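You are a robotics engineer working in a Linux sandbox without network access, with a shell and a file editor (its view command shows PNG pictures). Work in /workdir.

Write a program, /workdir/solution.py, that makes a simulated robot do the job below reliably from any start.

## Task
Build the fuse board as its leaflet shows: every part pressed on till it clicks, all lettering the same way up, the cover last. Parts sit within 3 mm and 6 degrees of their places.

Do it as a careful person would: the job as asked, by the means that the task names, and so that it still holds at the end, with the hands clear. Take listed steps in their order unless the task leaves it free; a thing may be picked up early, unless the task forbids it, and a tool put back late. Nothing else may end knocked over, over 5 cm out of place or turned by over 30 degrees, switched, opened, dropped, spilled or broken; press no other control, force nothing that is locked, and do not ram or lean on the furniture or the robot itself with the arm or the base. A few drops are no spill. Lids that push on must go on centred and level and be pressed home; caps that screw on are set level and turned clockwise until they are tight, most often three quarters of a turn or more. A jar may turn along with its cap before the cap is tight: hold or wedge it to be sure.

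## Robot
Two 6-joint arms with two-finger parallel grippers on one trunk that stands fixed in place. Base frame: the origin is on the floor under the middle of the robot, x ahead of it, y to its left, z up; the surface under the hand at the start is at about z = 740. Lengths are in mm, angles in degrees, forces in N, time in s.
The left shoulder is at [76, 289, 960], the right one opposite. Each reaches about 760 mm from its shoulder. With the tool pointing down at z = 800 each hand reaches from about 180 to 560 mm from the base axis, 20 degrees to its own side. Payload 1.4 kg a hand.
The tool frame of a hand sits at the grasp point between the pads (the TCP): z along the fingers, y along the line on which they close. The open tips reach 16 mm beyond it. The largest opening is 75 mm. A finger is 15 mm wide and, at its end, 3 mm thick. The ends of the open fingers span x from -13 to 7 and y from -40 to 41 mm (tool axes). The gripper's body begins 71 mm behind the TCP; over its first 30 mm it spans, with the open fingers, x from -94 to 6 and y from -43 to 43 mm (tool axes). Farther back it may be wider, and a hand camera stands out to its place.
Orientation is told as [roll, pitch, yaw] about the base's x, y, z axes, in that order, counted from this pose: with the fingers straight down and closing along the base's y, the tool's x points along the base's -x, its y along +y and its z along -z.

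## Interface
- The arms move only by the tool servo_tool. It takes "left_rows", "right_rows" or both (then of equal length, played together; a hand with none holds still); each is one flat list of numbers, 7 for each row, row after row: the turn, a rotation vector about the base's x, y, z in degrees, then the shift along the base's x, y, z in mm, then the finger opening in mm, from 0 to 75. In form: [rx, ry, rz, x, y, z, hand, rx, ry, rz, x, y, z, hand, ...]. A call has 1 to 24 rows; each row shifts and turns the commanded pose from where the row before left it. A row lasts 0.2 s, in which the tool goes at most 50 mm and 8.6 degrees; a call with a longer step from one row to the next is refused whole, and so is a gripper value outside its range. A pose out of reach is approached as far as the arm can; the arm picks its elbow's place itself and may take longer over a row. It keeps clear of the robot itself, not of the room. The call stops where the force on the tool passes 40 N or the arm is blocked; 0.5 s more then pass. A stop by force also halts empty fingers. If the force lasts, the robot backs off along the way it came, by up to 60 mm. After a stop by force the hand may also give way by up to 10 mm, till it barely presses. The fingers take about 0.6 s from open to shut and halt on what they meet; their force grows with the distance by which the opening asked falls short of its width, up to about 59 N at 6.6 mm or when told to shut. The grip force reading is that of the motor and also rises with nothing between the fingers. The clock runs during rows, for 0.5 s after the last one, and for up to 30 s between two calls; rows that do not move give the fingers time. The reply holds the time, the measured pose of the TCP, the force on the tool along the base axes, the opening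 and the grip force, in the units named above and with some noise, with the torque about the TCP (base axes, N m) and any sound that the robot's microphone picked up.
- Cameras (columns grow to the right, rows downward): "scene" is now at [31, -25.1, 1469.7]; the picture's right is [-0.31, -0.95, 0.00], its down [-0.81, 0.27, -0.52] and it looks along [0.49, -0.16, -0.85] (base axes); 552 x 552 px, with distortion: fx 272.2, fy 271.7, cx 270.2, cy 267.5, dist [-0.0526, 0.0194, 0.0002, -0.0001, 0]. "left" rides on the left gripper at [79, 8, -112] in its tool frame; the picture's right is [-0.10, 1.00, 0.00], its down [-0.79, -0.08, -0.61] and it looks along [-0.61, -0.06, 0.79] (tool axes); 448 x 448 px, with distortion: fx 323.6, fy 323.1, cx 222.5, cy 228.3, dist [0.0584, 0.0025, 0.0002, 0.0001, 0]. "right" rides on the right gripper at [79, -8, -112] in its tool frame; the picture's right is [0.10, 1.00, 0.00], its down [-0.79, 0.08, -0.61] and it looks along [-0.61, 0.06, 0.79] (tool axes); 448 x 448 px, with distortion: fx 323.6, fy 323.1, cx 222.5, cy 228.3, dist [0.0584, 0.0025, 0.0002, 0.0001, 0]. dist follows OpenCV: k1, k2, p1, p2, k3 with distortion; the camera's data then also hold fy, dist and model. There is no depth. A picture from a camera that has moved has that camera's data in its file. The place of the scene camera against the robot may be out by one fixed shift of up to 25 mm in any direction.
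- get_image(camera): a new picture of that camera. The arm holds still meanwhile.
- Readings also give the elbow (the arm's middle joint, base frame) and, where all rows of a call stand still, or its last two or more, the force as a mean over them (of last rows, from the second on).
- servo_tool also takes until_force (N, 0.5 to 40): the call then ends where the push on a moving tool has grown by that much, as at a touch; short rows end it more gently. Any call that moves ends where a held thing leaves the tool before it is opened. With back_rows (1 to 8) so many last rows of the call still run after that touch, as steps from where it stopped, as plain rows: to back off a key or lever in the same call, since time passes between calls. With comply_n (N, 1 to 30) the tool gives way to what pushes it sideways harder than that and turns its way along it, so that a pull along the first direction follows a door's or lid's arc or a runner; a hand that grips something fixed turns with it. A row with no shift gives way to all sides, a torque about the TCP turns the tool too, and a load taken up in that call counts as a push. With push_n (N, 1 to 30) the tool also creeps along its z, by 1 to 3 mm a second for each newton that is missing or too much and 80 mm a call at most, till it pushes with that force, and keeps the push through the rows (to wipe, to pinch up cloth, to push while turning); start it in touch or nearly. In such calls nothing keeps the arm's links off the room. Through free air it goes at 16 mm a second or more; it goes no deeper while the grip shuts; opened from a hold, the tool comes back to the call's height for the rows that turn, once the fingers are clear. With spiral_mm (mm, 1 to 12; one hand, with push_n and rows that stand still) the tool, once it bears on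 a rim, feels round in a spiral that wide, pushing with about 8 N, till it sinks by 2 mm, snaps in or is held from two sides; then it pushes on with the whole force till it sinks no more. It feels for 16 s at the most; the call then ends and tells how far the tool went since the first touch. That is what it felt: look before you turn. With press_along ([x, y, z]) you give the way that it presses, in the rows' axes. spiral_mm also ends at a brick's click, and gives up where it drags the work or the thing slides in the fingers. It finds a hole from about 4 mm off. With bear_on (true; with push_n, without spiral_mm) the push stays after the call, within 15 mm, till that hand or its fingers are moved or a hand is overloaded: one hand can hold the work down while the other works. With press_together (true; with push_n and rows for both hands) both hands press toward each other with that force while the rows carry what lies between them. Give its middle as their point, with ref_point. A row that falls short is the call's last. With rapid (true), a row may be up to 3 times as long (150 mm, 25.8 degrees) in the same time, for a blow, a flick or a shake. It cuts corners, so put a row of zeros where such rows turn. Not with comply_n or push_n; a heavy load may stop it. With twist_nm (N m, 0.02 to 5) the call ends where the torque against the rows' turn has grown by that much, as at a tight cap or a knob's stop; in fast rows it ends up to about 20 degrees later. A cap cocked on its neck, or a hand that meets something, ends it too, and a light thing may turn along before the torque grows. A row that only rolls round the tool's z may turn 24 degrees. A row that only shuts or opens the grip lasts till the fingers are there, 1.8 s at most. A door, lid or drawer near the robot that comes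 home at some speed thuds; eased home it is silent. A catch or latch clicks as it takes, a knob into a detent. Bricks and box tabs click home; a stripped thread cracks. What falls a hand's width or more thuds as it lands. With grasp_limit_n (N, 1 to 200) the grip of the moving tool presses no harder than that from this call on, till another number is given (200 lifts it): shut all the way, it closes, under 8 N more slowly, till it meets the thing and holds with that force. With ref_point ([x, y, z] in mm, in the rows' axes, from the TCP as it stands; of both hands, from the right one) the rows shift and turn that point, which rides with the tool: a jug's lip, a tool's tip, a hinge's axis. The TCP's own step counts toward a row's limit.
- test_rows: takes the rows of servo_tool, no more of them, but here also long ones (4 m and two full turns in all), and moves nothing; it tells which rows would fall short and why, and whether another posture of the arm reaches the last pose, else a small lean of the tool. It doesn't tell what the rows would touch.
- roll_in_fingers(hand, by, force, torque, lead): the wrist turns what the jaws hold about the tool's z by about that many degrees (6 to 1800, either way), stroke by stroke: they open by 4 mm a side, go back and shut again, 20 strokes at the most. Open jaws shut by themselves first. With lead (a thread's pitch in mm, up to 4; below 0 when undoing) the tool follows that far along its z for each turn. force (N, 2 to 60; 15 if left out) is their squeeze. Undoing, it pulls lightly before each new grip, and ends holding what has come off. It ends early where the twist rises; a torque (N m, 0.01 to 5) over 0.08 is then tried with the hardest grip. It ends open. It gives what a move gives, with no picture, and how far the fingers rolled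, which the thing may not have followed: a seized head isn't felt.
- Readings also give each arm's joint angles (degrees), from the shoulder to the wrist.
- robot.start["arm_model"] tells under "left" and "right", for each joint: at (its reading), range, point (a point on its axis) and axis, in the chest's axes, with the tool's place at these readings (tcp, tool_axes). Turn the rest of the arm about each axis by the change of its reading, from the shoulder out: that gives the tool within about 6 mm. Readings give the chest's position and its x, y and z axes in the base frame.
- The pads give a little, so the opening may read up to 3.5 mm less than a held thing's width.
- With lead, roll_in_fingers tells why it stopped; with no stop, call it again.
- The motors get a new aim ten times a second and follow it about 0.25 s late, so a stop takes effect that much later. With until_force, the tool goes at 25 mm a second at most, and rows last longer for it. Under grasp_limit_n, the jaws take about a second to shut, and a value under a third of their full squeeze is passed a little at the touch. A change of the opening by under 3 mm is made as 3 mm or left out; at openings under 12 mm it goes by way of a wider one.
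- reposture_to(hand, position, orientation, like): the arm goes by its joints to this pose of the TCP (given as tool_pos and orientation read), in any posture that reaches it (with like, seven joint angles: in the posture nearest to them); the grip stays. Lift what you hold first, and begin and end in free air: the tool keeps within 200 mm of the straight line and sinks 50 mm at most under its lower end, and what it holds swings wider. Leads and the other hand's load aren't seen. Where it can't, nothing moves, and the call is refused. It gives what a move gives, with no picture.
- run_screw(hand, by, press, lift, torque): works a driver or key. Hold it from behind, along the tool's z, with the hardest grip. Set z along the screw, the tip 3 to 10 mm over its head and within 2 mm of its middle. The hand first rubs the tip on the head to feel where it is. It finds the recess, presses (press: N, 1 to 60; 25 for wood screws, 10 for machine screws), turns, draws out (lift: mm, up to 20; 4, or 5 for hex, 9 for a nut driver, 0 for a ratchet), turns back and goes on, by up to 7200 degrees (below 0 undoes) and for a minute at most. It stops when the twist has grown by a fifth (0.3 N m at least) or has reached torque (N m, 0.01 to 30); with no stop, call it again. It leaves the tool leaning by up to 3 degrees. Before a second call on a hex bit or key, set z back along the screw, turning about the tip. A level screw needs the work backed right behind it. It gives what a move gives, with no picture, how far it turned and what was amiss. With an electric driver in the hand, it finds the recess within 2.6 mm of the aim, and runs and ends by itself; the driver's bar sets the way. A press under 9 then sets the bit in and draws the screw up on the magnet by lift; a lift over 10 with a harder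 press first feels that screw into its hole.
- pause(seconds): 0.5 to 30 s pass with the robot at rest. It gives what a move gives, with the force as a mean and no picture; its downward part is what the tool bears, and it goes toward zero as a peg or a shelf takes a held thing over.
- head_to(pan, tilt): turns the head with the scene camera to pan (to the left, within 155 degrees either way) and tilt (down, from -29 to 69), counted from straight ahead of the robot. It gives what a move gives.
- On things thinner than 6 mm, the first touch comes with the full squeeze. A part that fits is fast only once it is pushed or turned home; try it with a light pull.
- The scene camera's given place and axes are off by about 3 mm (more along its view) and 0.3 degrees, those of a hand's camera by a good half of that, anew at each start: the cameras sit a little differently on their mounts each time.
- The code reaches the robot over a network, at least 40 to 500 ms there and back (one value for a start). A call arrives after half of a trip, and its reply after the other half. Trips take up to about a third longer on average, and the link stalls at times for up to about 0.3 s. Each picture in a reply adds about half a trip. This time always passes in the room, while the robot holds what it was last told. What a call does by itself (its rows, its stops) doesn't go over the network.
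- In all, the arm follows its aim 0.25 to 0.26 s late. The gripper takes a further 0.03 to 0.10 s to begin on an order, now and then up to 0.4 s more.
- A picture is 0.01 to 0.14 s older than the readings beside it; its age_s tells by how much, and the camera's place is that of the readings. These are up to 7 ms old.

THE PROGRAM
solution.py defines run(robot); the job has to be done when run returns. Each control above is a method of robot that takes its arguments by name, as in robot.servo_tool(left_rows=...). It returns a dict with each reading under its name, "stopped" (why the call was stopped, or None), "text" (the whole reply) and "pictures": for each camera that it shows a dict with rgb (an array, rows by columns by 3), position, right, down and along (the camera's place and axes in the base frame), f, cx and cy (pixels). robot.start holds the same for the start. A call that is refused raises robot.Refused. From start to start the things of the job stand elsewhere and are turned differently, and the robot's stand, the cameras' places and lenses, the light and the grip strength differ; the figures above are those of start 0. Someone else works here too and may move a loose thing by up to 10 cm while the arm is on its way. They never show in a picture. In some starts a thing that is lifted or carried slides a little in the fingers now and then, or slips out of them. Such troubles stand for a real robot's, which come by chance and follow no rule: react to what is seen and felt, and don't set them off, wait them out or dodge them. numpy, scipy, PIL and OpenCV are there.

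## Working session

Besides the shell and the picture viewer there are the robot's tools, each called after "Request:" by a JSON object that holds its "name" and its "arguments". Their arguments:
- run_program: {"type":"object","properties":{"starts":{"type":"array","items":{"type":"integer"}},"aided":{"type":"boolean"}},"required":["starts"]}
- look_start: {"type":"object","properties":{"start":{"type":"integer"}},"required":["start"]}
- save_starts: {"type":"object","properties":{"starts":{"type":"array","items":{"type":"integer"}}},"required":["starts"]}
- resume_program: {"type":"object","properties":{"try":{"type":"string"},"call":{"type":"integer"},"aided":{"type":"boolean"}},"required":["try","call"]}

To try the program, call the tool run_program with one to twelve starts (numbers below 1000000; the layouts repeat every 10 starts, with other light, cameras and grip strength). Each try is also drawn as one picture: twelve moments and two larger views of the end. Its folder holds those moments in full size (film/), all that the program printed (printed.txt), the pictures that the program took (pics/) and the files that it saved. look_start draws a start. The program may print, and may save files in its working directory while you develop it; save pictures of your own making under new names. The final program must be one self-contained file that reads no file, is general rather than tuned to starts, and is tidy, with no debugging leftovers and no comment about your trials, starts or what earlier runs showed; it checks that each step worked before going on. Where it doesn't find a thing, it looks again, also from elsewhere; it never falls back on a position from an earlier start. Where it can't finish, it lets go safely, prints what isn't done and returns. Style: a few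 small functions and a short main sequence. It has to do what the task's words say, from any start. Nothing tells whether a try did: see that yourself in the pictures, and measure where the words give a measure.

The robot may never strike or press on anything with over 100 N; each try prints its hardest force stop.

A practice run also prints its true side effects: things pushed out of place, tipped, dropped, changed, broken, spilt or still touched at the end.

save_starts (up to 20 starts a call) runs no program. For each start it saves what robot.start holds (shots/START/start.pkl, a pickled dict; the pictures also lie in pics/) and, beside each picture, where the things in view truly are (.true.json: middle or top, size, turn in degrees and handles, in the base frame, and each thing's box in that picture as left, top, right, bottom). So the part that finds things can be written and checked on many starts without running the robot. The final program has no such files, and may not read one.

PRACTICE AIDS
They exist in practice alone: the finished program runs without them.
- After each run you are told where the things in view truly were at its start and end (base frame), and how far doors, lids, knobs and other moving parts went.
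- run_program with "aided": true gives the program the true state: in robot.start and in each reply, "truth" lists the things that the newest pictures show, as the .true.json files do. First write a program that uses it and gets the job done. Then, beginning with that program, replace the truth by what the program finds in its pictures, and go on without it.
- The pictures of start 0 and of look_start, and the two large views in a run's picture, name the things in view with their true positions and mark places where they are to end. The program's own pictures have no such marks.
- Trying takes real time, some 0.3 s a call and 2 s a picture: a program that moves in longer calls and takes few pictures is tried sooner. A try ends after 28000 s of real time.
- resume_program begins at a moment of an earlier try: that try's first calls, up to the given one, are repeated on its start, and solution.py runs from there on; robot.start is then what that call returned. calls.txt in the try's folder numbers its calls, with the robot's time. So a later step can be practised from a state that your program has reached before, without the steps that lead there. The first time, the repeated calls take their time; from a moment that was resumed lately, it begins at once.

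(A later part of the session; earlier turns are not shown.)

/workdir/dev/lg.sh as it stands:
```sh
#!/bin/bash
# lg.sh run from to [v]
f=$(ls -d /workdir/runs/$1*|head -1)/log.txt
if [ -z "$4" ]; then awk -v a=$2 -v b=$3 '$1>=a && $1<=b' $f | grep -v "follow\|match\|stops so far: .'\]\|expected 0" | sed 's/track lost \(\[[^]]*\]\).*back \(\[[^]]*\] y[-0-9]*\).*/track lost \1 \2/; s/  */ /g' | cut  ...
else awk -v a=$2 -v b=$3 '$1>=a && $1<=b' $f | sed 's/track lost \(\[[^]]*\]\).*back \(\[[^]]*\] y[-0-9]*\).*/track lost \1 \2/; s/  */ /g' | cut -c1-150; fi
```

Request:
{"name": "run_program", "arguments": {"starts": [30,31,32,33,34,35,36,37,38,39], "aided": true}}

```text
start 30: the program ran to its end; ended at 1493 s after 816 calls; force stops 0; side effects: none; picture: runs/038_start30/film.png
truly, at the start (base frame, mm): fuse board back middle [454.0, -106.0, 752.0], turned 174.0 degrees; blue neutral bar middle [355.0, -254.0, 746.0], turned 179.0 degrees; green earth bar middle [474.0, -263.0, 746.0], turned -151.0 degrees; main isolator middle [581.0, -471.0, 758.0], turned -115.0 degrees; fault current breaker middle [586.0, -358.0, 758.0], turned 96.0 degrees; yellow lever breaker middle [358.0, 87.0, 778.0], turned -67.0 degrees; blue lever breaker middle [517.0, 88.0, 778.0], turned -87.0 degrees; black lever breaker middle [508.0, 35.0, 778.0], turned -103.0 degrees; black lever breaker middle [382.0, 20.0, 778.0], turned -101.0 degrees; green lever breaker middle [594.0, 204.0, 778.0], turned -80.0 degrees; green lever breaker middle [441.0, 187.0, 778.0], turned -61.0 degrees; fuse board cover middle [370.0, -433.0, 771.0], turned -88.0 degrees; screw foot middle [405.0, 330.0, 766.0], turned -90.0 degrees; screw foot middle [485.0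, 330.0, 766.0], turned -90.0 degrees; thick pine block middle [445.0, 370.0, 753.0], turned -90.0 degrees; screw foot middle [405.0, 410.0, 766.0], turned -90.0 degrees
truly, at the end (base frame, mm): fuse board back middle [447.0, -116.0, 752.0], turned -80.0 degrees; main isolator middle [434.0, -45.0, 783.0], turned -79.0 degrees; fault current breaker middle [441.0, -81.0, 783.0], turned -80.0 degrees; yellow lever breaker middle [445.0, -108.0, 783.0], turned -80.0 degrees; blue lever breaker middle [448.0, -125.0, 783.0], turned -81.0 degrees; black lever breaker middle [455.0, -161.0, 783.0], turned -81.0 degrees; black lever breaker middle [452.0, -143.0, 783.0], turned -81.0 degrees; green lever breaker middle [461.0, -196.0, 783.0], turned -81.0 degrees; green lever breaker middle [458.0, -178.0, 783.0], turned -81.0 degrees; fuse board cover middle [447.0, -116.0, 784.0], turned 100.0 degrees; screw foot middle [405.0, 410.0, 766.0], turned -90.0 degrees; screw foot middle [405.0, 330.0, 766.0], turned -90.0 degrees; thick pine block middle [445.0, 370.0, 753.0], turned -90.0 degrees; screw foot middle [485.0, 410.0, 766.0], turned -90.0 degrees; screw foot middle [485.0, 330.0, 766.0], turned -90.0 degrees; cabinet floor panel middle [464.0, 650.0, 749.0], turned -90.0 degrees
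the blue neutral bar does not click
no way is found to take the fault current breaker
the fault current breaker does not click
The fuse board is built.
calls 816 t 1493.4 cpu 152

start 31: the program ran to its end; ended at 1461 s after 644 calls; force stops 0; side effects: none; picture: runs/038_start31/film.png
truly, at the start (base frame, mm): fuse board back middle [473.0, -194.0, 752.0], turned -92.0 degrees; blue neutral bar middle [498.0, -413.0, 746.0], turned 82.0 degrees; green earth bar middle [554.0, 128.0, 746.0], turned 30.0 degrees; main isolator middle [630.0, -574.0, 758.0], turned 95.0 degrees; yellow lever breaker middle [361.0, 28.0, 778.0], turned -103.0 degrees; blue lever breaker middle [501.0, 53.0, 778.0], turned -99.0 degrees; black lever breaker middle [606.0, -44.0, 778.0], turned -73.0 degrees; black lever breaker middle [466.0, -6.0, 778.0], turned -79.0 degrees; green lever breaker middle [691.0, 60.0, 778.0], turned -64.0 degrees; green lever breaker middle [340.0, 114.0, 778.0], turned -104.0 degrees; fuse board cover middle [364.0, -456.0, 771.0], turned -75.0 degrees; screw foot middle [405.0, 360.0, 766.0], turned -90.0 degrees; screw foot middle [405.0, 280.0, 766.0], turned -90.0 degrees; thick pine block middle [445.0, 320.0, 753.0], turned -90.0 degrees; screw foot middle [485.0, 360.0, 766.0], turned -90.0 degrees; screw foot middle [485.0, 280.0, 766.0], turned -90.0 degrees
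truly, at the end (base frame, mm): fuse board back middle [468.0, -193.0, 752.0], turned -95.0 degrees; main isolator middle [474.0, -121.0, 783.0], turned -94.0 degrees; fault current breaker middle [471.0, -157.0, 783.0], turned -95.0 degrees; yellow lever breaker middle [469.0, -184.0, 783.0], turned -95.0 degrees; blue lever breaker middle [468.0, -202.0, 783.0], turned -95.0 degrees; black lever breaker middle [465.0, -237.0, 783.0], turned -96.0 degrees; black lever breaker middle [466.0, -220.0, 783.0], turned -95.0 degrees; green lever breaker middle [462.0, -273.0, 783.0], turned -96.0 degrees; green lever breaker middle [463.0, -255.0, 783.0], turned -96.0 degrees; fuse board cover middle [468.0, -193.0, 784.0], turned 85.0 degrees; screw foot middle [405.0, 360.0, 766.0], turned -90.0 degrees; screw foot middle [405.0, 280.0, 766.0], turned -90.0 degrees; thick pine block middle [445.0, 320.0, 753.0], turned -90.0 degrees; screw foot middle [485.0, 360.0, 766.0], turned -90.0 degrees; cabinet floor panel middle [464.0, 600.0, 749.0], turned -90.0 degrees; screw foot middle [485.0, 280.0, 766.0], turned -90.0 degrees
The fuse board is built.
calls 644 t 1460.8 cpu 120

start 32: the program ran to its end; ended at 1381 s after 686 calls; force stops 0; side effects: none; picture: runs/038_start32/film.png
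truly, at the start (base frame, mm): fuse board back middle [516.0, -132.0, 752.0], turned -90.0 degrees; blue neutral bar middle [307.0, -69.0, 746.0], turned -166.0 degrees; green earth bar middle [360.0, -177.0, 746.0], turned 74.0 degrees; main isolator middle [659.0, -378.0, 758.0], turned 103.0 degrees; fault current breaker middle [538.0, -324.0, 758.0], turned 38.0 degrees; yellow lever breaker middle [468.0, 123.0, 778.0], turned -94.0 degrees; blue lever breaker middle [592.0, 87.0, 778.0], turned -73.0 degrees; black lever breaker middle [529.0, 15.0, 778.0], turned -76.0 degrees; black lever breaker middle [408.0, 19.0, 778.0], turned -107.0 degrees; green lever breaker middle [556.0, 212.0, 778.0], turned -79.0 degrees; green lever breaker middle [363.0, 118.0, 778.0], turned -124.0 degrees; fuse board cover middle [379.0, -423.0, 771.0], turned -95.0 degrees; screw foot middle [405.0, 410.0, 766.0], turned -90.0 degrees; screw foot middle [485.0, 410.0, 766.0], turned -90.0 degrees; screw foot middle [405.0, 330.0, 766.0], turned -90.0 degrees; thick pine block middle [445.0, 370.0, 753.0], turned -90.0 degrees
truly, at the end (base frame, mm): fuse board back middle [512.0, -129.0, 752.0], turned -92.0 degrees; main isolator middle [515.0, -57.0, 783.0], turned -91.0 degrees; fault current breaker middle [513.0, -93.0, 783.0], turned -91.0 degrees; yellow lever breaker middle [512.0, -120.0, 783.0], turned -92.0 degrees; blue lever breaker middle [512.0, -138.0, 783.0], turned -92.0 degrees; black lever breaker middle [510.0, -174.0, 783.0], turned -93.0 degrees; black lever breaker middle [511.0, -156.0, 783.0], turned -93.0 degrees; green lever breaker middle [509.0, -192.0, 783.0], turned -93.0 degrees; green lever breaker middle [509.0, -210.0, 783.0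], turned -93.0 degrees; fuse board cover middle [512.0, -129.0, 784.0], turned 87.0 degrees; screw foot middle [405.0, 410.0, 766.0], turned -90.0 degrees; screw foot middle [405.0, 330.0, 766.0], turned -90.0 degrees; thick pine block middle [445.0, 370.0, 753.0], turned -90.0 degrees; screw foot middle [485.0, 410.0, 766.0], turned -90.0 degrees; screw foot middle [485.0, 330.0, 766.0], turned -90.0 degrees; cabinet floor panel middle [464.0, 650.0, 749.0], turned -90.0 degrees
The fuse board is built.
calls 686 t 1381.2 cpu 146

start 33: the program ran to its end; ended at 1325 s after 630 calls; force stops 0; side effects: none; picture: runs/038_start33/film.png
truly, at the start (base frame, mm): fuse board back middle [448.0, -156.0, 752.0], turned 164.0 degrees; blue neutral bar middle [272.0, -144.0, 746.0], turned -123.0 degrees; green earth bar middle [257.0, 26.0, 746.0], turned 20.0 degrees; main isolator middle [502.0, -526.0, 758.0], turned -12.0 degrees; fault current breaker middle [523.0, -359.0, 758.0], turned -161.0 degrees; yellow lever breaker middle [369.0, 36.0, 778.0], turned -100.0 degrees; blue lever breaker middle [595.0, 52.0, 778.0], turned -102.0 degrees; black lever breaker middle [545.0, -7.0, 778.0], turned -82.0 degrees; black lever breaker middle [430.0, -12.0, 778.0], turned -95.0 degrees; green lever breaker middle [489.0, 151.0, 778.0], turned -52.0 degrees; green lever breaker middle [389.0, 108.0, 778.0], turned -66.0 degrees; fuse board cover middle [346.0, -449.0, 771.0], turned -83.0 degrees; screw foot middle [355.0, 360.0, 766.0], turned -90.0 degrees; screw foot middle [355.0, 280.0, 766.0], turned -90.0 degrees; screw foot middle [435.0, 360.0, 766.0], turned -90.0 degrees; thick pine block middle [395.0, 320.0, 753.0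], turned -90.0 degrees
truly, at the end (base frame, mm): fuse board back middle [449.0, -179.0, 752.0], turned 99.0 degrees; main isolator middle [460.0, -250.0, 783.0], turned 99.0 degrees; fault current breaker middle [455.0, -215.0, 783.0], turned 99.0 degrees; yellow lever breaker middle [451.0, -188.0, 783.0], turned 98.0 degrees; blue lever breaker middle [448.0, -170.0, 783.0], turned 98.0 degrees; black lever breaker middle [443.0, -135.0, 783.0], turned 99.0 degrees; black lever breaker middle [445.0, -152.0, 783.0], turned 98.0 degrees; green lever breaker middle [437.0, -99.0, 783.0], turned 99.0 degrees; green lever breaker middle [440.0, -117.0, 783.0], turned 99.0 degrees; fuse board cover middle [449.0, -179.0, 784.0], turned -81.0 degrees; screw foot middle [355.0, 360.0, 766.0], turned -90.0 degrees; screw foot middle [355.0, 280.0, 766.0], turned -90.0 degrees; screw foot middle [435.0, 360.0, 766.0], turned -90.0 degrees; thick pine block middle [395.0, 320.0, 753.0], turned -90.0 degrees; screw foot middle [435.0, 280.0, 766.0], turned -90.0 degrees; cabinet floor panel middle [414.0, 600.0, 749.0], turned -90.0 degrees
the black breaker is not as expected
The fuse board is built.
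calls 630 t 1325.1 cpu 117

start 34: the program ran to its end; ended at 1482 s after 803 calls; force stops 0; side effects: none; picture: runs/038_start34/film.png
truly, at the start (base frame, mm): fuse board back middle [369.0, -137.0, 752.0], turned -93.0 degrees; blue neutral bar middle [230.0, 25.0, 746.0], turned -180.0 degrees; green earth bar middle [481.0, -299.0, 746.0], turned -58.0 degrees; main isolator middle [476.0, -404.0, 758.0], turned -93.0 degrees; fault current breaker middle [518.0, -143.0, 758.0], turned 12.0 degrees; yellow lever breaker middle [274.0, 121.0, 778.0], turned -91.0 degrees; blue lever breaker middle [494.0, 99.0, 778.0], turned -89.0 degrees; black lever breaker middle [480.0, 58.0, 778.0], turned -79.0 degrees; black lever breaker middle [352.0, 43.0, 778.0], turned -53.0 degrees; green lever breaker middle [467.0, 153.0, 778.0], turned -66.0 degrees; green lever breaker middle [345.0, 186.0, 778.0], turned -91.0 degrees; fuse board cover middle [301.0, -424.0, 771.0], turned -82.0 degrees; screw foot middle [305.0, 330.0, 766.0], turned -90.0 degrees; screw foot middle [385.0, 330.0, 766.0], turned -90.0 degrees; fuse board leaflet middle [682.0, -112.0, 873.0], turned -94.0 degrees; thick pine block middle [345.0, 370.0, 753.0], turned -90.0 degrees
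truly, at the end (base frame, mm): fuse board back middle [353.0, -141.0, 752.0], turned -76.0 degrees; blue neutral bar middle [401.0, -83.0, 757.0], turned -76.0 degrees; green earth bar middle [422.0, -170.0, 757.0], turned -76.0 degrees; main isolator middle [336.0, -71.0, 783.0], turned -76.0 degrees; fault current breaker middle [344.0, -106.0, 783.0], turned -76.0 degrees; yellow lever breaker middle [289.0, 119.0, 778.0], turned -92.0 degrees; blue lever breaker middle [494.0, 99.0, 778.0], turned -89.0 degrees; black lever breaker middle [480.0, 58.0, 778.0], turned -79.0 degrees; black lever breaker middle [486.0, -33.0, 778.0], turned -131.0 degrees; green lever breaker middle [467.0, 153.0, 778.0], turned -66.0 degrees; green lever breaker middle [345.0, 186.0, 778.0], turned -91.0 degrees; fuse board cover middle [301.0, -424.0, 771.0], turned -82.0 degrees; screw foot middle [305.0, 410.0, 766.0], turned -90.0 degrees; screw foot middle [305.0, 330.0, 766.0], turned -90.0 degrees; screw foot middle [385.0, 410.0, 766.0], turned -90.0 degrees; thick pine block middle [345.0, 370.0, 753.0], turned -90.0 degrees
the green earth bar is not where it should be
the green earth bar does not click
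the green earth bar does not click
the green earth bar does not click
the left arm finds no clear way
the left arm finds no clear way
the left arm finds no clear way
the left arm finds no clear way
the left arm finds no clear way
the left arm finds no clear way
the left arm finds no clear way
the left arm finds no clear way
the left arm finds no clear way
the left arm finds no clear way
the left arm finds no clear way
the left arm finds no clear way
Not fitted: yellow breaker, blue breaker, black breaker, black breaker, green breaker, green breaker, cover
calls 803 t 1482.1 cpu 130

start 35: the program ran to its end; ended at 1680 s after 941 calls; force stops 0; side effects: none; picture: runs/038_start35/film.png
truly, at the start (base frame, mm): fuse board back middle [470.0, -163.0, 752.0], turned 77.0 degrees; blue neutral bar middle [281.0, 12.0, 746.0], turned -88.0 degrees; green earth bar middle [255.0, -134.0, 746.0], turned -126.0 degrees; main isolator middle [670.0, -446.0, 758.0], turned 136.0 degrees; fault current breaker middle [265.0, -255.0, 758.0], turned -116.0 degrees; yellow lever breaker middle [341.0, 105.0, 778.0], turned -105.0 degrees; blue lever breaker middle [499.0, 92.0, 778.0], turned -92.0 degrees; black lever breaker middle [538.0, 9.0, 778.0], turned -63.0 degrees; black lever breaker middle [407.0, 18.0, 778.0], turned -90.0 degrees; green lever breaker middle [547.0, 200.0, 778.0], turned -121.0 degrees; green lever breaker middle [364.0, 205.0, 778.0], turned -72.0 degrees; fuse board cover middle [325.0, -422.0, 771.0], turned -90.0 degrees; screw foot middle [355.0, 410.0, 766.0], turned -90.0 degrees; screw foot middle [355.0, 330.0, 766.0], turned -90.0 degrees; screw foot middle [435.0, 410.0, 766.0], turned -90.0 degrees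; thick pine block middle [395.0, 370.0, 753.0], turned -90.0 degrees
truly, at the end (base frame, mm): fuse board back middle [445.0, -155.0, 752.0], turned 110.0 degrees; main isolator middle [470.0, -223.0, 783.0], turned 109.0 degrees; fault current breaker middle [457.0, -189.0, 783.0], turned 110.0 degrees; yellow lever breaker middle [448.0, -163.0, 783.0], turned 110.0 degrees; blue lever breaker middle [442.0, -146.0, 783.0], turned 109.0 degrees; black lever breaker middle [430.0, -112.0, 783.0], turned 109.0 degrees; black lever breaker middle [436.0, -129.0, 783.0], turned 109.0 degrees; green lever breaker middle [418.0, -79.0, 783.0], turned 109.0 degrees; green lever breaker middle [424.0, -95.0, 783.0], turned 109.0 degrees; fuse board cover middle [445.0, -155.0, 785.0], turned 110.0 degrees; screw foot middle [355.0, 410.0, 766.0], turned -90.0 degrees; screw foot middle [355.0, 330.0, 766.0], turned -90.0 degrees; thick pine block middle [395.0, 370.0, 753.0], turned -90.0 degrees; screw foot middle [435.0, 410.0, 766.0], turned -90.0 degrees; screw foot middle [435.0, 330.0, 766.0], turned -90.0 degrees; cabinet floor panel middle [414.0, 650.0, 749.0], turned -90.0 degrees
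the right arm stopped in row 6 (right hand): the held thing left the tool; the commanded pose is now the measured one
the green earth bar does not click
the green earth bar does not click
the fault current breaker does not click
The fuse board is built.
calls 941 t 1679.9 cpu 147

start 36: the program ran to its end; ended at 1199 s after 619 calls; force stops 0; side effects: none; picture: runs/038_start36/film.png
truly, at the start (base frame, mm): fuse board back middle [512.0, -153.0, 752.0], turned -94.0 degrees; blue neutral bar middle [313.0, -216.0, 746.0], turned -146.0 degrees; green earth bar middle [348.0, -103.0, 746.0], turned -32.0 degrees; main isolator middle [597.0, -469.0, 758.0], turned -47.0 degrees; fault current breaker middle [609.0, -326.0, 758.0], turned -178.0 degrees; yellow lever breaker middle [355.0, 86.0, 778.0], turned -70.0 degrees; blue lever breaker middle [539.0, 102.0, 778.0], turned -70.0 degrees; black lever breaker middle [572.0, 36.0, 778.0], turned -81.0 degrees; black lever breaker middle [411.0, 9.0, 778.0], turned -91.0 degrees; green lever breaker middle [654.0, 179.0, 778.0], turned -89.0 degrees; green lever breaker middle [557.0, 176.0, 778.0], turned -53.0 degrees; fuse board cover middle [391.0, -425.0, 771.0], turned -81.0 degrees; screw foot middle [405.0, 410.0, 766.0], turned -90.0 degrees; screw foot middle [405.0, 330.0, 766.0], turned -90.0 degrees; thick pine block middle [445.0, 370.0, 753.0], turned -90.0 degrees; screw foot middle [485.0, 410.0, 766.0], turned -90.0 degrees
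truly, at the end (base frame, mm): fuse board back middle [513.0, -148.0, 752.0], turned -97.0 degrees; main isolator middle [521.0, -77.0, 783.0], turned -96.0 degrees; fault current breaker middle [517.0, -113.0, 783.0], turned -96.0 degrees; yellow lever breaker middle [514.0, -139.0, 783.0], turned -97.0 degrees; blue lever breaker middle [512.0, -157.0, 783.0], turned -97.0 degrees; black lever breaker middle [508.0, -193.0, 783.0], turned -97.0 degrees; black lever breaker middle [510.0, -175.0, 783.0], turned -97.0 degrees; green lever breaker middle [504.0, -229.0, 783.0], turned -97.0 degrees; green lever breaker middle [506.0, -211.0, 783.0], turned -96.0 degrees; fuse board cover middle [513.0, -148.0, 784.0], turned 83.0 degrees; screw foot middle [405.0, 410.0, 766.0], turned -90.0 degrees; screw foot middle [405.0, 330.0, 766.0], turned -90.0 degrees; thick pine block middle [445.0, 370.0, 753.0], turned -90.0 degrees; screw foot middle [485.0, 410.0, 766.0], turned -90.0 degrees; screw foot middle [485.0, 330.0, 766.0], turned -90.0 degrees; cabinet floor panel middle [464.0, 650.0, 749.0], turned -90.0 degrees
The fuse board is built.
calls 619 t 1198.7 cpu 128

start 37: the program ran to its end; ended at 1487 s after 786 calls; force stops 2, the hardest at 40 N; side effects: none; picture: runs/038_start37/film.png
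truly, at the start (base frame, mm): fuse board back middle [494.0, -150.0, 752.0], turned 1.0 degrees; blue neutral bar middle [333.0, -211.0, 746.0], turned -89.0 degrees; green earth bar middle [321.0, -3.0, 746.0], turned -167.0 degrees; main isolator middle [585.0, -462.0, 758.0], turned 102.0 degrees; fault current breaker middle [569.0, -316.0, 758.0], turned 20.0 degrees; yellow lever breaker middle [456.0, -19.0, 778.0], turned -83.0 degrees; blue lever breaker middle [558.0, 104.0, 778.0], turned -113.0 degrees; black lever breaker middle [591.0, -12.0, 778.0], turned -107.0 degrees; black lever breaker middle [418.0, 74.0, 778.0], turned -66.0 degrees; green lever breaker middle [719.0, 132.0, 778.0], turned -63.0 degrees; green lever breaker middle [517.0, 46.0, 778.0], turned -101.0 degrees; fuse board cover middle [370.0, -415.0, 771.0], turned 82.0 degrees; screw foot middle [405.0, 330.0, 766.0], turned -90.0 degrees; screw foot middle [485.0, 330.0, 766.0], turned -90.0 degrees; thick pine block middle [445.0, 370.0, 753.0], turned -90.0 degrees; screw foot middle [405.0, 410.0, 766.0], turned -90.0 degrees
truly, at the end (base frame, mm): fuse board back middle [483.0, -165.0, 752.0], turned -77.0 degrees; blue neutral bar middle [531.0, -108.0, 757.0], turned -76.0 degrees; main isolator middle [467.0, -95.0, 783.0], turned -75.0 degrees; fault current breaker middle [475.0, -130.0, 783.0], turned -76.0 degrees; yellow lever breaker middle [481.0, -157.0, 783.0], turned -77.0 degrees; blue lever breaker middle [485.0, -174.0, 783.0], turned -77.0 degrees; black lever breaker middle [493.0, -209.0, 783.0], turned -78.0 degrees; black lever breaker middle [490.0, -192.0, 783.0], turned -78.0 degrees; green lever breaker middle [502.0, -244.0, 783.0],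 turned -78.0 degrees; green lever breaker middle [498.0, -227.0, 783.0], turned -78.0 degrees; fuse board cover middle [483.0, -165.0, 784.0], turned -77.0 degrees; screw foot middle [405.0, 410.0, 766.0], turned -90.0 degrees; screw foot middle [405.0, 330.0, 766.0], turned -90.0 degrees; thick pine block middle [445.0, 370.0, 753.0], turned -90.0 degrees; screw foot middle [485.0, 410.0, 766.0], turned -90.0 degrees; screw foot middle [485.0, 330.0, 766.0], turned -90.0 degrees
the green breaker is not where it should be
the green breaker is not where it should be
the left arm stopped in row 3 (left hand): the force on the tool passed its limit at 40 N (the readings are from after the stop); the commanded pose is now the measured one
the green breaker is not as expected
the left arm stopped in row 4 (left hand): the force on the tool passed its limit at 40 N (the readings are from after the stop); the commanded pose is now the measured one
no way is found to take the green breaker
the right arm stopped in row 7 (right hand): the held thing left the tool; the commanded pose is now the measured one
The fuse board is built.
calls 786 t 1486.6 cpu 156

start 38: the program ran to its end; ended at 1658 s after 870 calls; force stops 0; side effects: none; picture: runs/038_start38/film.png
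truly, at the start (base frame, mm): fuse board back middle [409.0, -131.0, 752.0], turned -85.0 degrees; blue neutral bar middle [544.0, -35.0, 746.0], turned -70.0 degrees; green earth bar middle [272.0, -206.0, 746.0], turned -108.0 degrees; main isolator middle [539.0, -502.0, 758.0], turned -68.0 degrees; fault current breaker middle [501.0, -314.0, 758.0], turned 124.0 degrees; yellow lever breaker middle [269.0, 92.0, 778.0], turned -104.0 degrees; blue lever breaker middle [425.0, 80.0, 778.0], turned -73.0 degrees; black lever breaker middle [527.0, 45.0, 778.0], turned -80.0 degrees; black lever breaker middle [419.0, 22.0, 778.0], turned -93.0 degrees; green lever breaker middle [472.0, 156.0, 778.0], turned -63.0 degrees; green lever breaker middle [375.0, 162.0, 778.0], turned -98.0 degrees; fuse board cover middle [329.0, -420.0, 771.0], turned -101.0 degrees; screw foot middle [355.0, 410.0, 766.0], turned -90.0 degrees; screw foot middle [435.0, 410.0, 766.0], turned -90.0 degrees; thick pine block middle [395.0, 370.0, 753.0], turned -90.0 degrees; screw foot middle [355.0, 330.0, 766.0], turned -90.0 degrees
truly, at the end (base frame, mm): fuse board back middle [408.0, -129.0, 752.0], turned -87.0 degrees; blue neutral bar middle [465.0, -80.0, 757.0], turned 93.0 degrees; main isolator middle [404.0, -57.0, 783.0], turned -86.0 degrees; fault current breaker middle [406.0, -93.0, 783.0], turned -86.0 degrees; yellow lever breaker middle [407.0, -120.0, 783.0], turned -87.0 degrees; blue lever breaker middle [408.0, -138.0, 783.0], turned -87.0 degrees; black lever breaker middle [410.0, -174.0, 783.0], turned -87.0 degrees; black lever breaker middle [409.0, -156.0, 783.0], turned -88.0 degrees; green lever breaker middle [413.0, -210.0, 783.0],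 turned -88.0 degrees; green lever breaker middle [411.0, -192.0, 783.0], turned -87.0 degrees; fuse board cover middle [408.0, -129.0, 784.0], turned 93.0 degrees; screw foot middle [355.0, 410.0, 766.0], turned -90.0 degrees; screw foot middle [355.0, 330.0, 766.0], turned -90.0 degrees; thick pine block middle [395.0, 370.0, 753.0], turned -90.0 degrees; screw foot middle [435.0, 410.0, 766.0], turned -90.0 degrees; screw foot middle [435.0, 330.0, 766.0], turned -90.0 degrees
the blue neutral bar is not as expected
the left arm stopped in row 1 (left hand): the held thing left the tool; the commanded pose is now the measured one
the green earth bar is not as expected
the yellow breaker is not as expected
the right arm stopped in row 1 (right hand): the held thing left the tool; the commanded pose is now the measured one
the green breaker does not click
The fuse board is built.
calls 870 t 1658.1 cpu 179

start 39: the program ran to its end; ended at 1452 s after 721 calls; force stops 0; side effects: none; picture: runs/038_start39/film.png
truly, at the start (base frame, mm): fuse board back middle [482.0, -199.0, 752.0], turned -179.0 degrees; blue neutral bar middle [341.0, -33.0, 746.0], turned 104.0 degrees; green earth bar middle [331.0, -210.0, 746.0], turned 96.0 degrees; main isolator middle [641.0, -478.0, 758.0], turned 171.0 degrees; fault current breaker middle [540.0, -437.0, 758.0], turned 8.0 degrees; yellow lever breaker middle [404.0, 81.0, 778.0], turned -77.0 degrees; blue lever breaker middle [586.0, 86.0, 778.0], turned -104.0 degrees; black lever breaker middle [504.0, 40.0, 778.0], turned -92.0 degrees; black lever breaker middle [476.0, -42.0, 778.0], turned -122.0 degrees; green lever breaker middle [486.0, 214.0, 778.0], turned -69.0 degrees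; green lever breaker middle [441.0, 156.0, 778.0], turned -100.0 degrees; fuse board cover middle [388.0, -430.0, 771.0], turned -84.0 degrees; screw foot middle [405.0, 330.0, 766.0], turned -90.0 degrees; screw foot middle [485.0, 330.0, 766.0], turned -90.0 degrees; thick pine block middle [445.0, 370.0, 753.0], turned -90.0 degrees; screw foot middle [405.0, 410.0, 766.0], turned -90.0 degrees
truly, at the end (base frame, mm): fuse board back middle [531.0, -208.0, 752.0], turned 110.0 degrees; main isolator middle [555.0, -275.0, 783.0], turned 112.0 degrees; fault current breaker middle [543.0, -242.0, 783.0], turned 111.0 degrees; yellow lever breaker middle [534.0, -216.0, 783.0], turned 111.0 degrees; blue lever breaker middle [528.0, -199.0, 783.0], turned 111.0 degrees; black lever breaker middle [515.0, -166.0, 783.0], turned 110.0 degrees; black lever breaker middle [521.0, -182.0, 783.0], turned 110.0 degrees; green lever breaker middle [503.0, -132.0, 783.0], turned 110.0 degrees; green lever breaker middle [509.0, -149.0, 783.0], turned 110.0 degrees; fuse board cover middle [531.0, -208.0, 784.0], turned -70.0 degrees; screw foot middle [405.0, 410.0, 766.0], turned -90.0 degrees; screw foot middle [405.0, 330.0, 766.0], turned -90.0 degrees; thick pine block middle [445.0, 370.0, 753.0], turned -90.0 degrees; screw foot middle [485.0, 410.0, 766.0], turned -90.0 degrees; screw foot middle [485.0, 330.0, 766.0], turned -90.0 degrees; cabinet floor panel middle [464.0, 650.0, 749.0], turned -90.0 degrees
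the main isolator is not as expected
The fuse board is built.
calls 721 t 1452.1 cpu 143
```

```bash
cd /workdir; ls runs/038_start35/film | tail -4; dev/lg.sh 038_start35 895 941 v | grep -v "match\|expected" | cut -c1-160 | tail -48
```

```text
08_1252s.png
09_1394s.png
10_1543s.png
11_1680s.png
895 1599 follow 5 1 r - err [-0.1 0.3 1.2] [ 0.05 -0.12 -0.08 0.12 0.07 0.14] F [-2.1, -0.7, 2.6]
897 1602 follow 8 0 r - err [0.3 0.3 0.7] [-0.09 0.24 -0.55 0.48 -0.25 -0.13] F [-0.2, 0.7, 2.7]
899 1605 follow 3 1 r green err [3.1 1.5 2.4] [-0.08 0.05 -0.77 0.18 0.28 -0.09] F [0.2, 1.3, -4.2]
900 1605 held w 44.2 [ 0.6 1. 0.2 -0.1 -0.6 0.1]
900 1605 INSERT green breaker q [ 39.7 40.9 89.2 48.3 91.3 -75.6]
901 1610 follow 21 1 r green err [-2.3 -2.5 -4.4] [-0.05 0.54 0.21 0.39 0.02 0.18] F [-3.4, -1.1, 1.0]
902 1610 off [ 3.9 13.7 88. ] [447.0, -154.0] y109 t y5 t3) green(63.6,0.3,5 y0 t0)
903 1612 follow 2 1 r green err [0.2 1.6 0.8] [ 0.08 0.36 -0.79 0.58 -0.18 -0.19] F [-8.3, -6.3, -2.5]
904 1614 follow 7 1 r green err [0.3 1.3 0.6] [ 0.07 0.4 -0.84 0.64 -0.08 0.29] F [0.6, 1.1, 1.1]
905 1614 off [ 5.7 -0.1 24. ] [447.0, -154.0] y109 t y0 t2) green(63.6,0.3,5 y0 t0)
907 1621 follow 24 0 r green err [ 6.4 6.8 11.7] [ 0.15 -0.73 -1.77 0.87 -0.09 -0.01] F [2.5, 3.8, 8.8]
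908 1621 off [0.5 0.5 1.2] [446.0, -154.0] y109 t y0 t0) green(62.6,0.6,5 y0 t0)
909 1622 follow 1 0 r green err [12.2 7.5 22.1] [ 0.19 -2.39 -1.44 0.43 1.05 -0.09] F [-0.4, 1.4, 11.5]
910 1624 ** moved fuse board back [ 449. -153. 752. 108. 0.] -> [ 446. -155. 752. 109. 0.]
910 1624 follow 1 0 r green err [16.4 8.6 29.3] [ 0.22 -3.1 -2. 0.81 1.71 0.14] F [-0.2, 1.7, 13.2]
911 1625 follow 1 0 r green err [20.9 9.9 36.1] [ 0.21 -3.94 -2.3 0.93 2.3 -0.05] F [-2.3, 0.5, 18.0]
912 1626 !! servo_tool ['heard: snap'] None
912 1626 follow 1 0 r green err [25.7 11.1 42.2] [ 0.21 -4.67 -2.6 0.98 2.99 -0.15] F [1.5, 4.0, 19.7]
912 1626 let_go [416. -73.6 808.7] [1.5, 4.0, 19.7]
915 1630 follow 4 0 r - err [ 1. -1.2 0.7] [-0.25 -0.07 -0.07 0.1 -0.1 -0.15] F [-1.3, -0.1, -4.0]
915 1630 -> True
917 1637 follow 24 1 r - err [-1.6 -0.5 0.9] [ 0.09 -0.33 0.11 0.06 0.71 0.4 ] F [4.3, -2.6, 2.8]
919 1638 track lost [] [445.0, -155.0] y110
919 1638 PICK cover [ 325.7 -421.8] right y 0.0 lean 0
921 1643 follow 13 1 r - err [-0.4 -1.6 -2.2] [-0.36 0.2 0.28 -0.52 -0.18 -0.18] F [-0.3, -0.4, 3.0]
922 1643 identify cover 0.50 [ 327.2 -425.3 771.5] off [0. 0.] yaw 90 up 1.00 ['fuse board [325.0, -422.0] y-90 t0 z740.0'] pic 922
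922 1643 calibrated r [-0. -0.1 -0. 1.8 -0.6 0.6 7.5 -2.2 4.5] [ 327.2 -425.3 771.5] tilt 0.5
923 1645 follow 5 1 r - err [ 0.2 -1. -0.5] [-0.23 0.46 -0.51 0.41 -0.2 0.01] F [-1.7, -0.5, 2.6]
925 1648 follow 7 0 r - err [-1.1 -0.1 3. ] [-0.31 -0.21 -0.37 0.98 -0.43 -0.18] F [-1.1, -0.9, 4.5]
927 1650 follow 3 1 r cover err [ 4.6 -3.1 3. ] [ 0.11 0.14 -1.13 0.3 0.42 -0.01] F [-0.8, -1.3, -5.3]
928 1650 held w 5.6 [ 0.5 1.1 3.5 0.1 -0.8 0.2]
928 1650 INSERT cover q [ 28.8 27.5 109.2 41.8 91.4 -86.5]
930 1662 follow 27 1 r cover err [ 0.8 -1.2 0.3] [-0.32 0.38 -0.63 0.66 -0.21 -0.35] F [1.0, 0.2, 1.9]
931 1662 off [-2.8 -0.6 75.2] [445.0, -155.0] y110 t t0) fuse (-1.0,-2.8,76 y4 t6)
932 1663 follow 2 1 r cover err [ 0.4 -2.4 -0.3] [-0.37 0.11 -0.06 0.21 0. -0.11] F [-6.8, -4.8, -4.2]
933 1665 follow 5 1 r cover err [-0.8 -0.9 0.8] [-0.16 -0.2 0.09 0.15 -0.19 0.28] F [0.5, -1.0, 1.0]
934 1665 off [-0. 3. 30.6] [445.0, -155.0] y110 t -1 t0) fuse (0.0,0.0,33 y0 t6)
935 1670 follow 16 0 r cover err [6.9 2.1 5.7] [ 0.06 -0.62 -0.52 -0.43 0.68 -0.21] F [1.0, -0.6, 5.5]
936 1670 off [ 1.2 -0.6 0.8] [445.0, -155.0] y110 t 1 t0) fuse (0.9,-0.3,13 y0 t0)
936 1670 let_go [ 392.6 -166.4 821.6] [1.0, -0.6, 5.5]
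939 1674 follow 4 0 r - err [-0.3 -0.9 -0.2] [-0.09 -0.21 0.37 -0.25 0.02 -0.1 ] F [-0.2, -0.4, -4.5]
939 1674 -> True
941 1680 follow 22 1 r - err [ 0.6 0.4 -0.5] [ 0.14 -0.12 0.21 -0.25 -0.01 0.13] F [1.1, 0.2, -3.1]
941 1680 TROUBLE The fuse board is built.
941 1680 TROUBLE calls 941 t 1679.9 cpu 147
```

View /workdir/runs/038_start35/film.png

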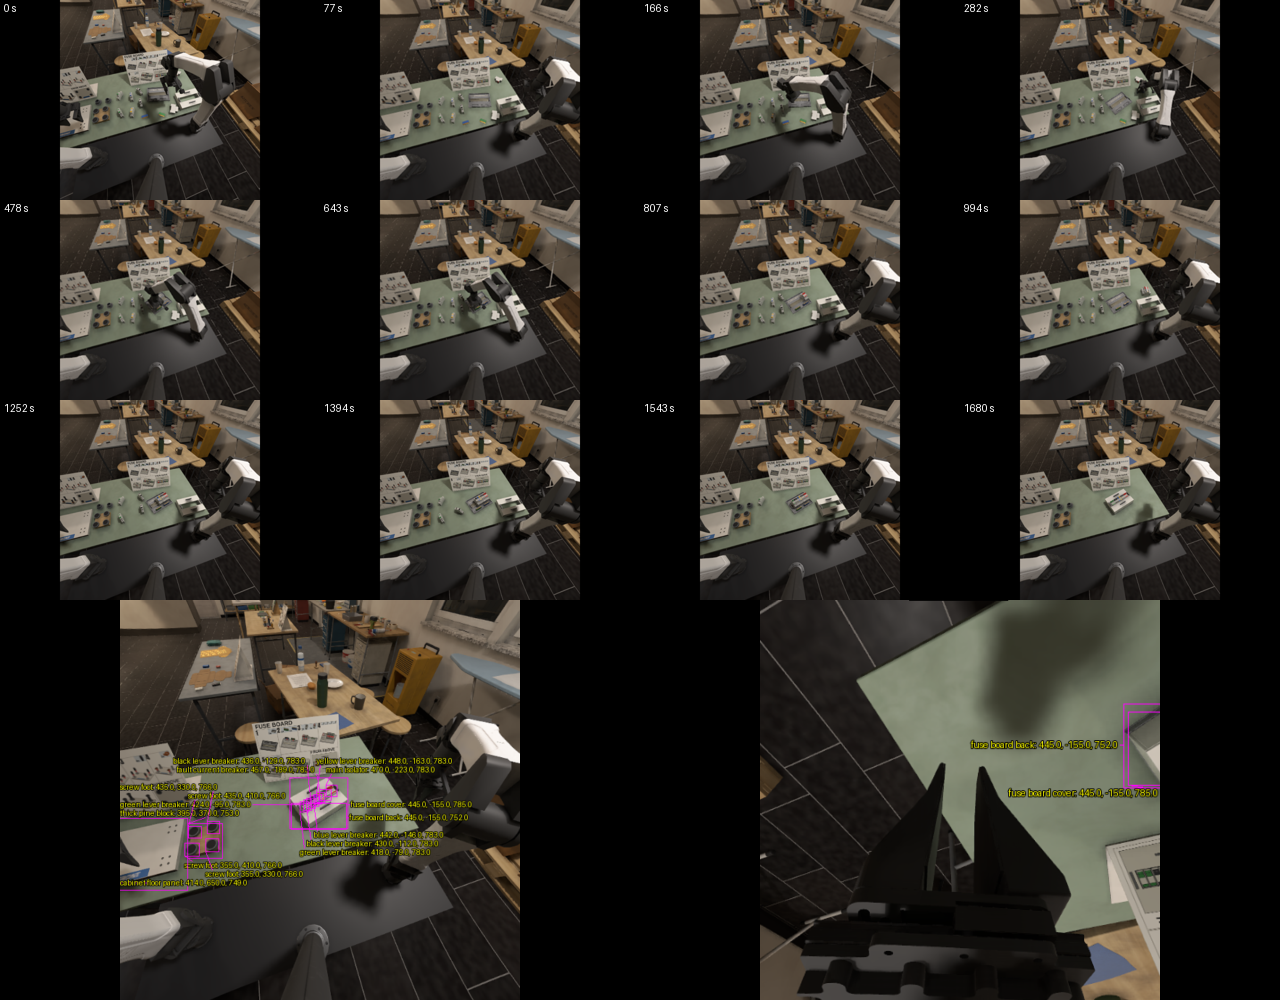

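```bash
cd /workdir; for r in 30 31 32 33 34 35 36 37 38 39; do echo "== $r: $(grep -a "heard\|PRESS\|INSERT\|TROUBLE" runs/038_start$r/log.txt | sed -E 's/^ *([0-9]+) +[0-9]+ +/\1 /; s/!! (servo_tool|get_image|reposture_to) \[.heard: ([a-z, ]*).*/\2/; s/INSERT (....).*/[\1/; s/PRESS (.....).*/PRESS-\1/; s/.*TROUBLE.*/T/' | tr '\n' ' ')"; done
```

```text
== 30: 112 [blue T 162 [blue 174 snap 251 [gree 277 snap 335 [main 349 snap T 417 [faul T 470 [faul 484 snap, pop 485 snap 500 [yell 513 snap 553 [blue 569 snap 607 [blac 617 snap 657 [blac 667 snap 704 [gree 715 snap 755 [gree 773 snap 790 [cove 801 PRESS-cover 812 snap T T 
== 31: 109 [blue 119 snap 185 [gree 201 snap 259 [main 271 snap 309 [faul 331 snap 349 [yell 358 snap 400 [blue 413 snap 428 [blac 440 snap 478 [blac 494 snap 532 [gree 547 snap 585 [gree 602 snap 617 [cove 628 PRESS-cover 640 snap T T 
== 32: 105 [blue 116 snap 174 [gree 184 snap 246 [main 259 snap 320 [faul 333 snap 369 [yell 384 snap 421 [blue 431 snap 467 [blac 482 snap 521 [blac 535 snap 605 [gree 616 snap 632 [gree 646 snap 661 [cove 672 PRESS-cover 682 snap T T 
== 33: 126 [blue 139 snap 177 [gree 191 snap 251 [main 267 snap 308 [faul 326 snap 344 [yell 360 snap 400 [blue 411 snap T 457 [blac 468 snap 486 [blac 499 snap 516 [gree 533 snap 571 [gree 591 snap 607 [cove 617 PRESS-cover 626 snap T T 
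== 34: 148 [blue 160 snap T 232 [gree T 281 [gree T 330 [gree T 399 [gree 410 snap 447 [main 460 snap 518 [faul 534 snap 551 [yell T 573 [yell T 595 [yell T 617 [yell T 639 [yell T 661 [yell T 683 [yell T 705 [yell T 727 [yell T 749 [yell T 771 [yell T 793 [yell T T T 
== 35: T 148 [blue 157 snap 214 [gree T 307 [gree T 391 [gree 402 snap 440 [main 452 snap 510 [faul 531 pop T 563 PRESS-main  602 [faul 618 snap, snap 634 [yell 648 snap 686 [blue 703 snap 742 [blac 756 snap 796 [blac 810 snap 848 [gree 860 snap 900 [gree 912 snap 928 [cove T T 
== 36: 106 [blue 116 snap 154 [gree 165 snap 223 [main 236 snap 274 [faul 287 snap 303 [yell 314 snap 352 [blue 367 snap 407 [blac 421 snap 462 [blac 478 snap 517 [gree 529 snap 567 [gree 579 snap 594 [cove 605 PRESS-cover 615 snap T T 
== 37: 128 [blue 142 snap 203 [gree 213 snap 256 [main 269 snap 332 [faul 349 snap 367 [yell 383 snap 419 [blue 433 snap, pop 434 snap 449 [blac 459 snap 499 [blac 516 snap 554 [gree 577 snap 578 pop 579 snap T T T T T T 692 [gree 718 snap 734 [cove T 760 [cove 771 PRESS-cover 782 snap T T 
== 38: T T 152 [blue 162 snap T 277 [gree 290 snap 349 [main 361 snap 399 [faul 414 snap T 461 [yell 471 snap 511 [blue 522 snap 562 [blac 577 snap 618 [blac 633 snap 670 [gree T 694 [gree 709 snap 748 [gree T 814 [gree 827 snap 842 [cove 853 PRESS-cover 866 snap T T 
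== 39: 124 [blue 160 snap 224 [gree 237 snap T 289 [main 302 snap 362 [faul 378 snap 396 [yell 411 snap 448 [blue 461 snap 500 [blac 516 snap 557 [blac 573 snap 612 [gree 623 snap 661 [gree 676 snap 692 [cove 702 PRESS-cover 716 snap T T 
```

```bash
cd /workdir; dev/lg.sh 038_start35 506 600 v | grep -v "expected\|follow 1 0" | sed 's/err \(\[[^]]*\]\) \[[^]]*\]/\1/' | cut -c1-140
```

```text
506 901 match fault current breaker 0.63 [ 0.1 0. -0.8 0.1 -0.2 -0.1] pic 506
507 903 follow 7 0 r - [ 1.8 -1.6 0.6] F [-0.5, -0.8, 2.0]
509 906 follow 3 1 r fault [-0.6 0.4 -2.3] F [-0.1, -0.7, -4.7]
510 906 match fault current breaker 0.59 [ 0.2 1.1 -0.4 -0.5 0.1 -0.2] pic 510
510 906 held w 44.6 [ 2.2 1.1 0.2 -0.5 0. -0.2]
510 906 INSERT fault current breaker q [11.8 42.5 86.3 50. 91. 76.9]
511 911 follow 18 1 r fault [-3.2 0.4 -4.2] F [-0.1, -0.4, -0.2]
512 911 match board60 0.48 [ 1.4 -2.6 -0.8 0.1 -0. -5.5] pic 512
512 911 match fault current breaker 0.41 [-1.4 0.1 0.1 1.1 0.2 0.1] pic 512
512 911 match fault current breaker 0.42 [-1.2 0.1 -0.1 1.1 0.1 0.1] pic 512
512 911 off [ 9.7 5. 86.7] [454.0, -145.0] y109 t t0) fault(-24.9,4.4,91 y6 t2)
513 913 follow 2 1 r fault [2.4 0. 0.5] F [9.9, 3.2, -0.6]
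514 915 follow 7 1 r fault [ 1.6 -0.3 2.2] F [0.3, 0.8, 0.7]
515 915 match board60 0.60 [ 0.9 -1.6 0. 0.4 0.2 -0.3] pic 515
515 915 match fault current breaker 0.46 [ 0.5 0.3 -0.6 -0.1 0.1 -0. ] pic 515
515 915 match fault current breaker 0.47 [ 0.6 0.4 -0.7 -0.1 0. 0. ] pic 515
515 915 off [ 7. -2.1 26.9] [454.0, -145.0] y109 t t0) fault(-27.8,-1.0,30 y0 t2)
517 922 follow 24 0 r fault [ 4.9 9.1 13. ] F [-2.1, 3.0, 4.4]
518 922 match board60 0.58 [-0.7 -3. -1. -0.4 0. -0. ] pic 518
518 922 match fault current breaker 0.48 [-0. -0.1 0.4 -0.1 -0.2 0. ] pic 518
518 922 off [3.2 0.2 1.2] [453.0, -146.0] y109 t 0 t0) fault(-32.6,0.6,6 y0 t1)
529 940 !! servo_tool ['stopped in row 7 (right hand): the arm was blocked (hand on something outside); the commanded pose is now the measur
531 943 ** moved fuse board back [ 454. -145. 752. 109. 0.] -> [ 451. -147. 752. 109. 0.]
531 943 !! servo_tool ['heard: pop'] None
531 943 follow 4 0 r fault [ -2.5 -1.1 -10.6] F [-0.2, 1.2, -7.1]
532 944 follow 2 1 r fault [ -4.6 -5.3 -14.4] F [2.1, -0.6, -7.6]
533 944 match board60 0.51 [-3.9 2. 3.6 0. 0.4 0.2] pic 533
533 944 match fault current breaker 0.46 [ 0.2 -0.5 -0.5 0.3 0. 0.1] pic 533
533 944 match fault current breaker 0.46 [ 0.2 -0.6 -0.5 0.3 0. 0.1] pic 533
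533 944 off [-0.7 5.9 6.6] [451.0, -148.0] y109 t t2) fault(-35.4,4.8,10 y-1 t2)
535 951 follow 24 0 r fault [ 3.2 4.4 13.6] F [-4.7, 0.1, 11.3]
536 951 match board60 0.51 [ 2.3 -4. -4.3 -0.3 0.1 -0.1] pic 536
536 951 match fault current breaker 0.47 [ 0.3 0.6 0. -0.1 -0.1 -0. ] pic 536
536 951 match fault current breaker 0.47 [ 0.3 0.6 0. -0.1 -0.1 -0. ] pic 536
536 951 off [1. 5.4 5.7] [451.0, -149.0] y109 t t1) fault(-34.4,4.5,10 y0 t0)
538 954 follow 4 0 r fault [ -7.2 -1.3 -14.4] F [1.8, 0.6, -6.7]
539 955 follow 2 1 r fault [ -9.5 -5.9 -12.7] F [-1.6, -1.3, -7.2]
540 955 match board60 0.52 [-1.1 3.1 3.9 0.2 0. 0.2] pic 540
540 955 match fault current breaker 0.46 [-0.6 0.2 0.8 -0.1 0.1 -0. ] pic 540
540 955 match fault current breaker 0.46 [-0.7 0.2 0.9 -0.1 0.2 -0. ] pic 540
540 955 off [-0.5 13.1 6.3] [451.0, -149.0] y109 t t1) fault(-35.0,12.0,10 y0 t2)
542 962 follow 24 0 r fault [ 5.6 3.3 13.2] F [-1.2, 0.3, 11.3]
543 962 match board60 0.51 [ 1.4 -4.3 -3.7 -0.1 -0.2 -0.2] pic 543
543 962 match fault current breaker 0.44 [ 0.5 -0.1 -0.8 0.1 -0.2 0. ] pic 543
543 962 match fault current breaker 0.45 [ 0.4 -0.1 -0.9 0.1 -0.2 0. ] pic 543
543 962 off [-0.6 3.4 5.6] [452.0, -150.0] y109 t t3) fault(-36.0,2.9,10 y0 t0)
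545 965 follow 4 0 r fault [ -7.8 -2.6 -14.6] F [0.2, 0.7, -8.0]
546 966 follow 2 1 r fault [ -2. -2.4 -12. ] F [4.6, -0.1, -7.3]
547 966 match board60 0.52 [ 0.4 3.3 4.1 0.2 -0.2 0.1] pic 547
547 966 match fault current breaker 0.47 [ 0. 0.2 -0.2 -0.1 0.2 0. ] pic 547
547 966 match fault current breaker 0.46 [ 0. 0.2 -0.1 -0.1 0.2 -0. ] pic 547
547 966 off [1.4 5.5 8.1] [452.0, -150.0] y109 t t1) fault(-33.2,5.1,12 y0 t2)
548 972 ** moved fuse board back [ 451. -147. 752. 109. 0.] -> [ 452. -151. 752. 109. 0.]
549 973 follow 24 0 r fault [ 4.9 3.9 13.8] F [-1.9, 1.4, 12.0]
550 973 match board60 0.52 [-0.1 -4. -4.1 -0.3 0.4 -0.1] pic 550
550 973 match fault current breaker 0.44 [ 0.2 -0.1 0.2 0.2 -0.3 -0. ] pic 550
550 973 match fault current breaker 0.44 [ 0.2 -0.1 0.2 0.1 -0.3 -0.1] pic 550
550 973 off [-0.8 2.4 5.5] [452.0, -151.0] y109 t t3) fault(-36.3,1.9,10 y0 t0)
552 976 follow 4 0 r fault [ -8.4 -1.5 -14.2] F [0.6, 1.7, -7.2]
552 976 -> None
552 976 TROUBLE the fault current breaker does not click
552 976 PUT [ 475. -441.3 740. ] yaw 171
553 982 follow 22 1 r fault [ -7.3 -6.5 -13. ] F [0.1, 0.6, -2.1]
554 982 match fault current breaker 0.58 [ 0.1 -0.3 0.8 -0.4 -0.1 0.1] pic 554
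555 983 follow 2 0 r fault [-3.2 -5. -2.8] F [-11.4, 2.3, 0.0]
557 986 follow 2 0 r fault [-3.5 -4.9 6.7] F [-8.2, 1.0, 4.5]
557 986 let_go [ 469.4 -447.2 807.7] [-8.2, 1.0, 4.5]
560 990 follow 4 0 r - [-3.3 1.4 -9.3] F [-1.0, -0.9, -4.2]
561 994 follow 17 1 r - [-5. -1.6 -4.5] F [5.8, -2.4, 2.0]
563 995 track lost [] [451.0, -151.0] y108
563 995 PRESS main isolator (-72, 0, 5.3) loose 1
566 1005 follow 19 1 r - [-1.2 3.5 4.4] F [-6.6, -2.2, 0.0]
567 1005 match board60 0.34 [-10. -3.4 -1.4 0.1 0.6 -5.7] pic 567
567 1005 match board60 0.45 [-10.7 -3.7 -1.3 0.2 0.4 -5.8] pic 567
568 1007 follow 3 1 r - [1.4 0.6 3.7] F [-0.2, 0.2, 2.4]
569 1007 match board60 0.45 [ 0.6 -3.5 -0.3 -0.2 0.1 -0.5] pic 569
569 1007 match board60 0.46 [ 0.8 -3.4 -0.3 -0.2 0.2 -0.5] pic 569
570 1009 follow 1 1 r - [0.9 1. 3.4] F [-0.6, 1.3, 2.7]
571 1009 match board60 0.47 [ 0.4 0.3 0. -0.1 0. 0.1] pic 571
571 1009 match board60 0.48 [-0. -0. -0.1 0. -0.1 0.1] pic 571
572 1012 follow 8 0 r - [2. 1.2 2.9] F [-0.6, 0.8, 2.3]
583 1025 let_go [ 418.9 -214.9 768.7] [3.8, 1.9, 16.6]
586 1029 follow 4 0 r - [ 0.2 -0.7 3.1] F [-0.3, 0.9, -3.6]
586 1029 loose 1
586 1029 let_go [ 428.2 -217.5 809.4] [-0.3, 0.9, -3.6]
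589 1032 follow 4 0 r - [0.1 1. 3.5] F [0.0, 1.4, -3.9]
591 1040 follow 18 1 r - [0.2 0.8 3.2] F [4.8, -1.7, 2.0]
593 1041 track lost [] [451.0, -151.0] y108
593 1041 PICK fault current breaker [ 478.7 -450.1] right y 0.0 lean 0
595 1047 follow 17 1 r - [ 3.7 1.3 -0.2] F [-5.7, 1.6, 0.2]
596 1047 match fault current breaker 0.62 [-6.5 5.5 -0.6 -0.3 0.4 0.1] pic 596
596 1047 identify fault current breaker 0.62 [ 471.6 -445.3 777.3] off [ 0. -0.] yaw 171 up 1.00 ['fault curre [467.0, -446.0] y171 t0 z740.
596 1047 calibrated r [-0. -0.2 0. 1.7 -1. 0.6 7.3 -3.5 5. ] [ 472.1 -444.7 777.3] tilt 0.4
597 1052 follow 5 1 r - [ 0.6 1.1 -0.3] F [10.8, -4.2, -0.7]
598 1052 match fault current breaker 0.61 [ 0.1 0.3 2. -0.2 -0.7 -0.1] pic 598
599 1054 follow 7 0 r - [1.4 0.6 0.5] F [0.5, -0.9, 2.4]
```

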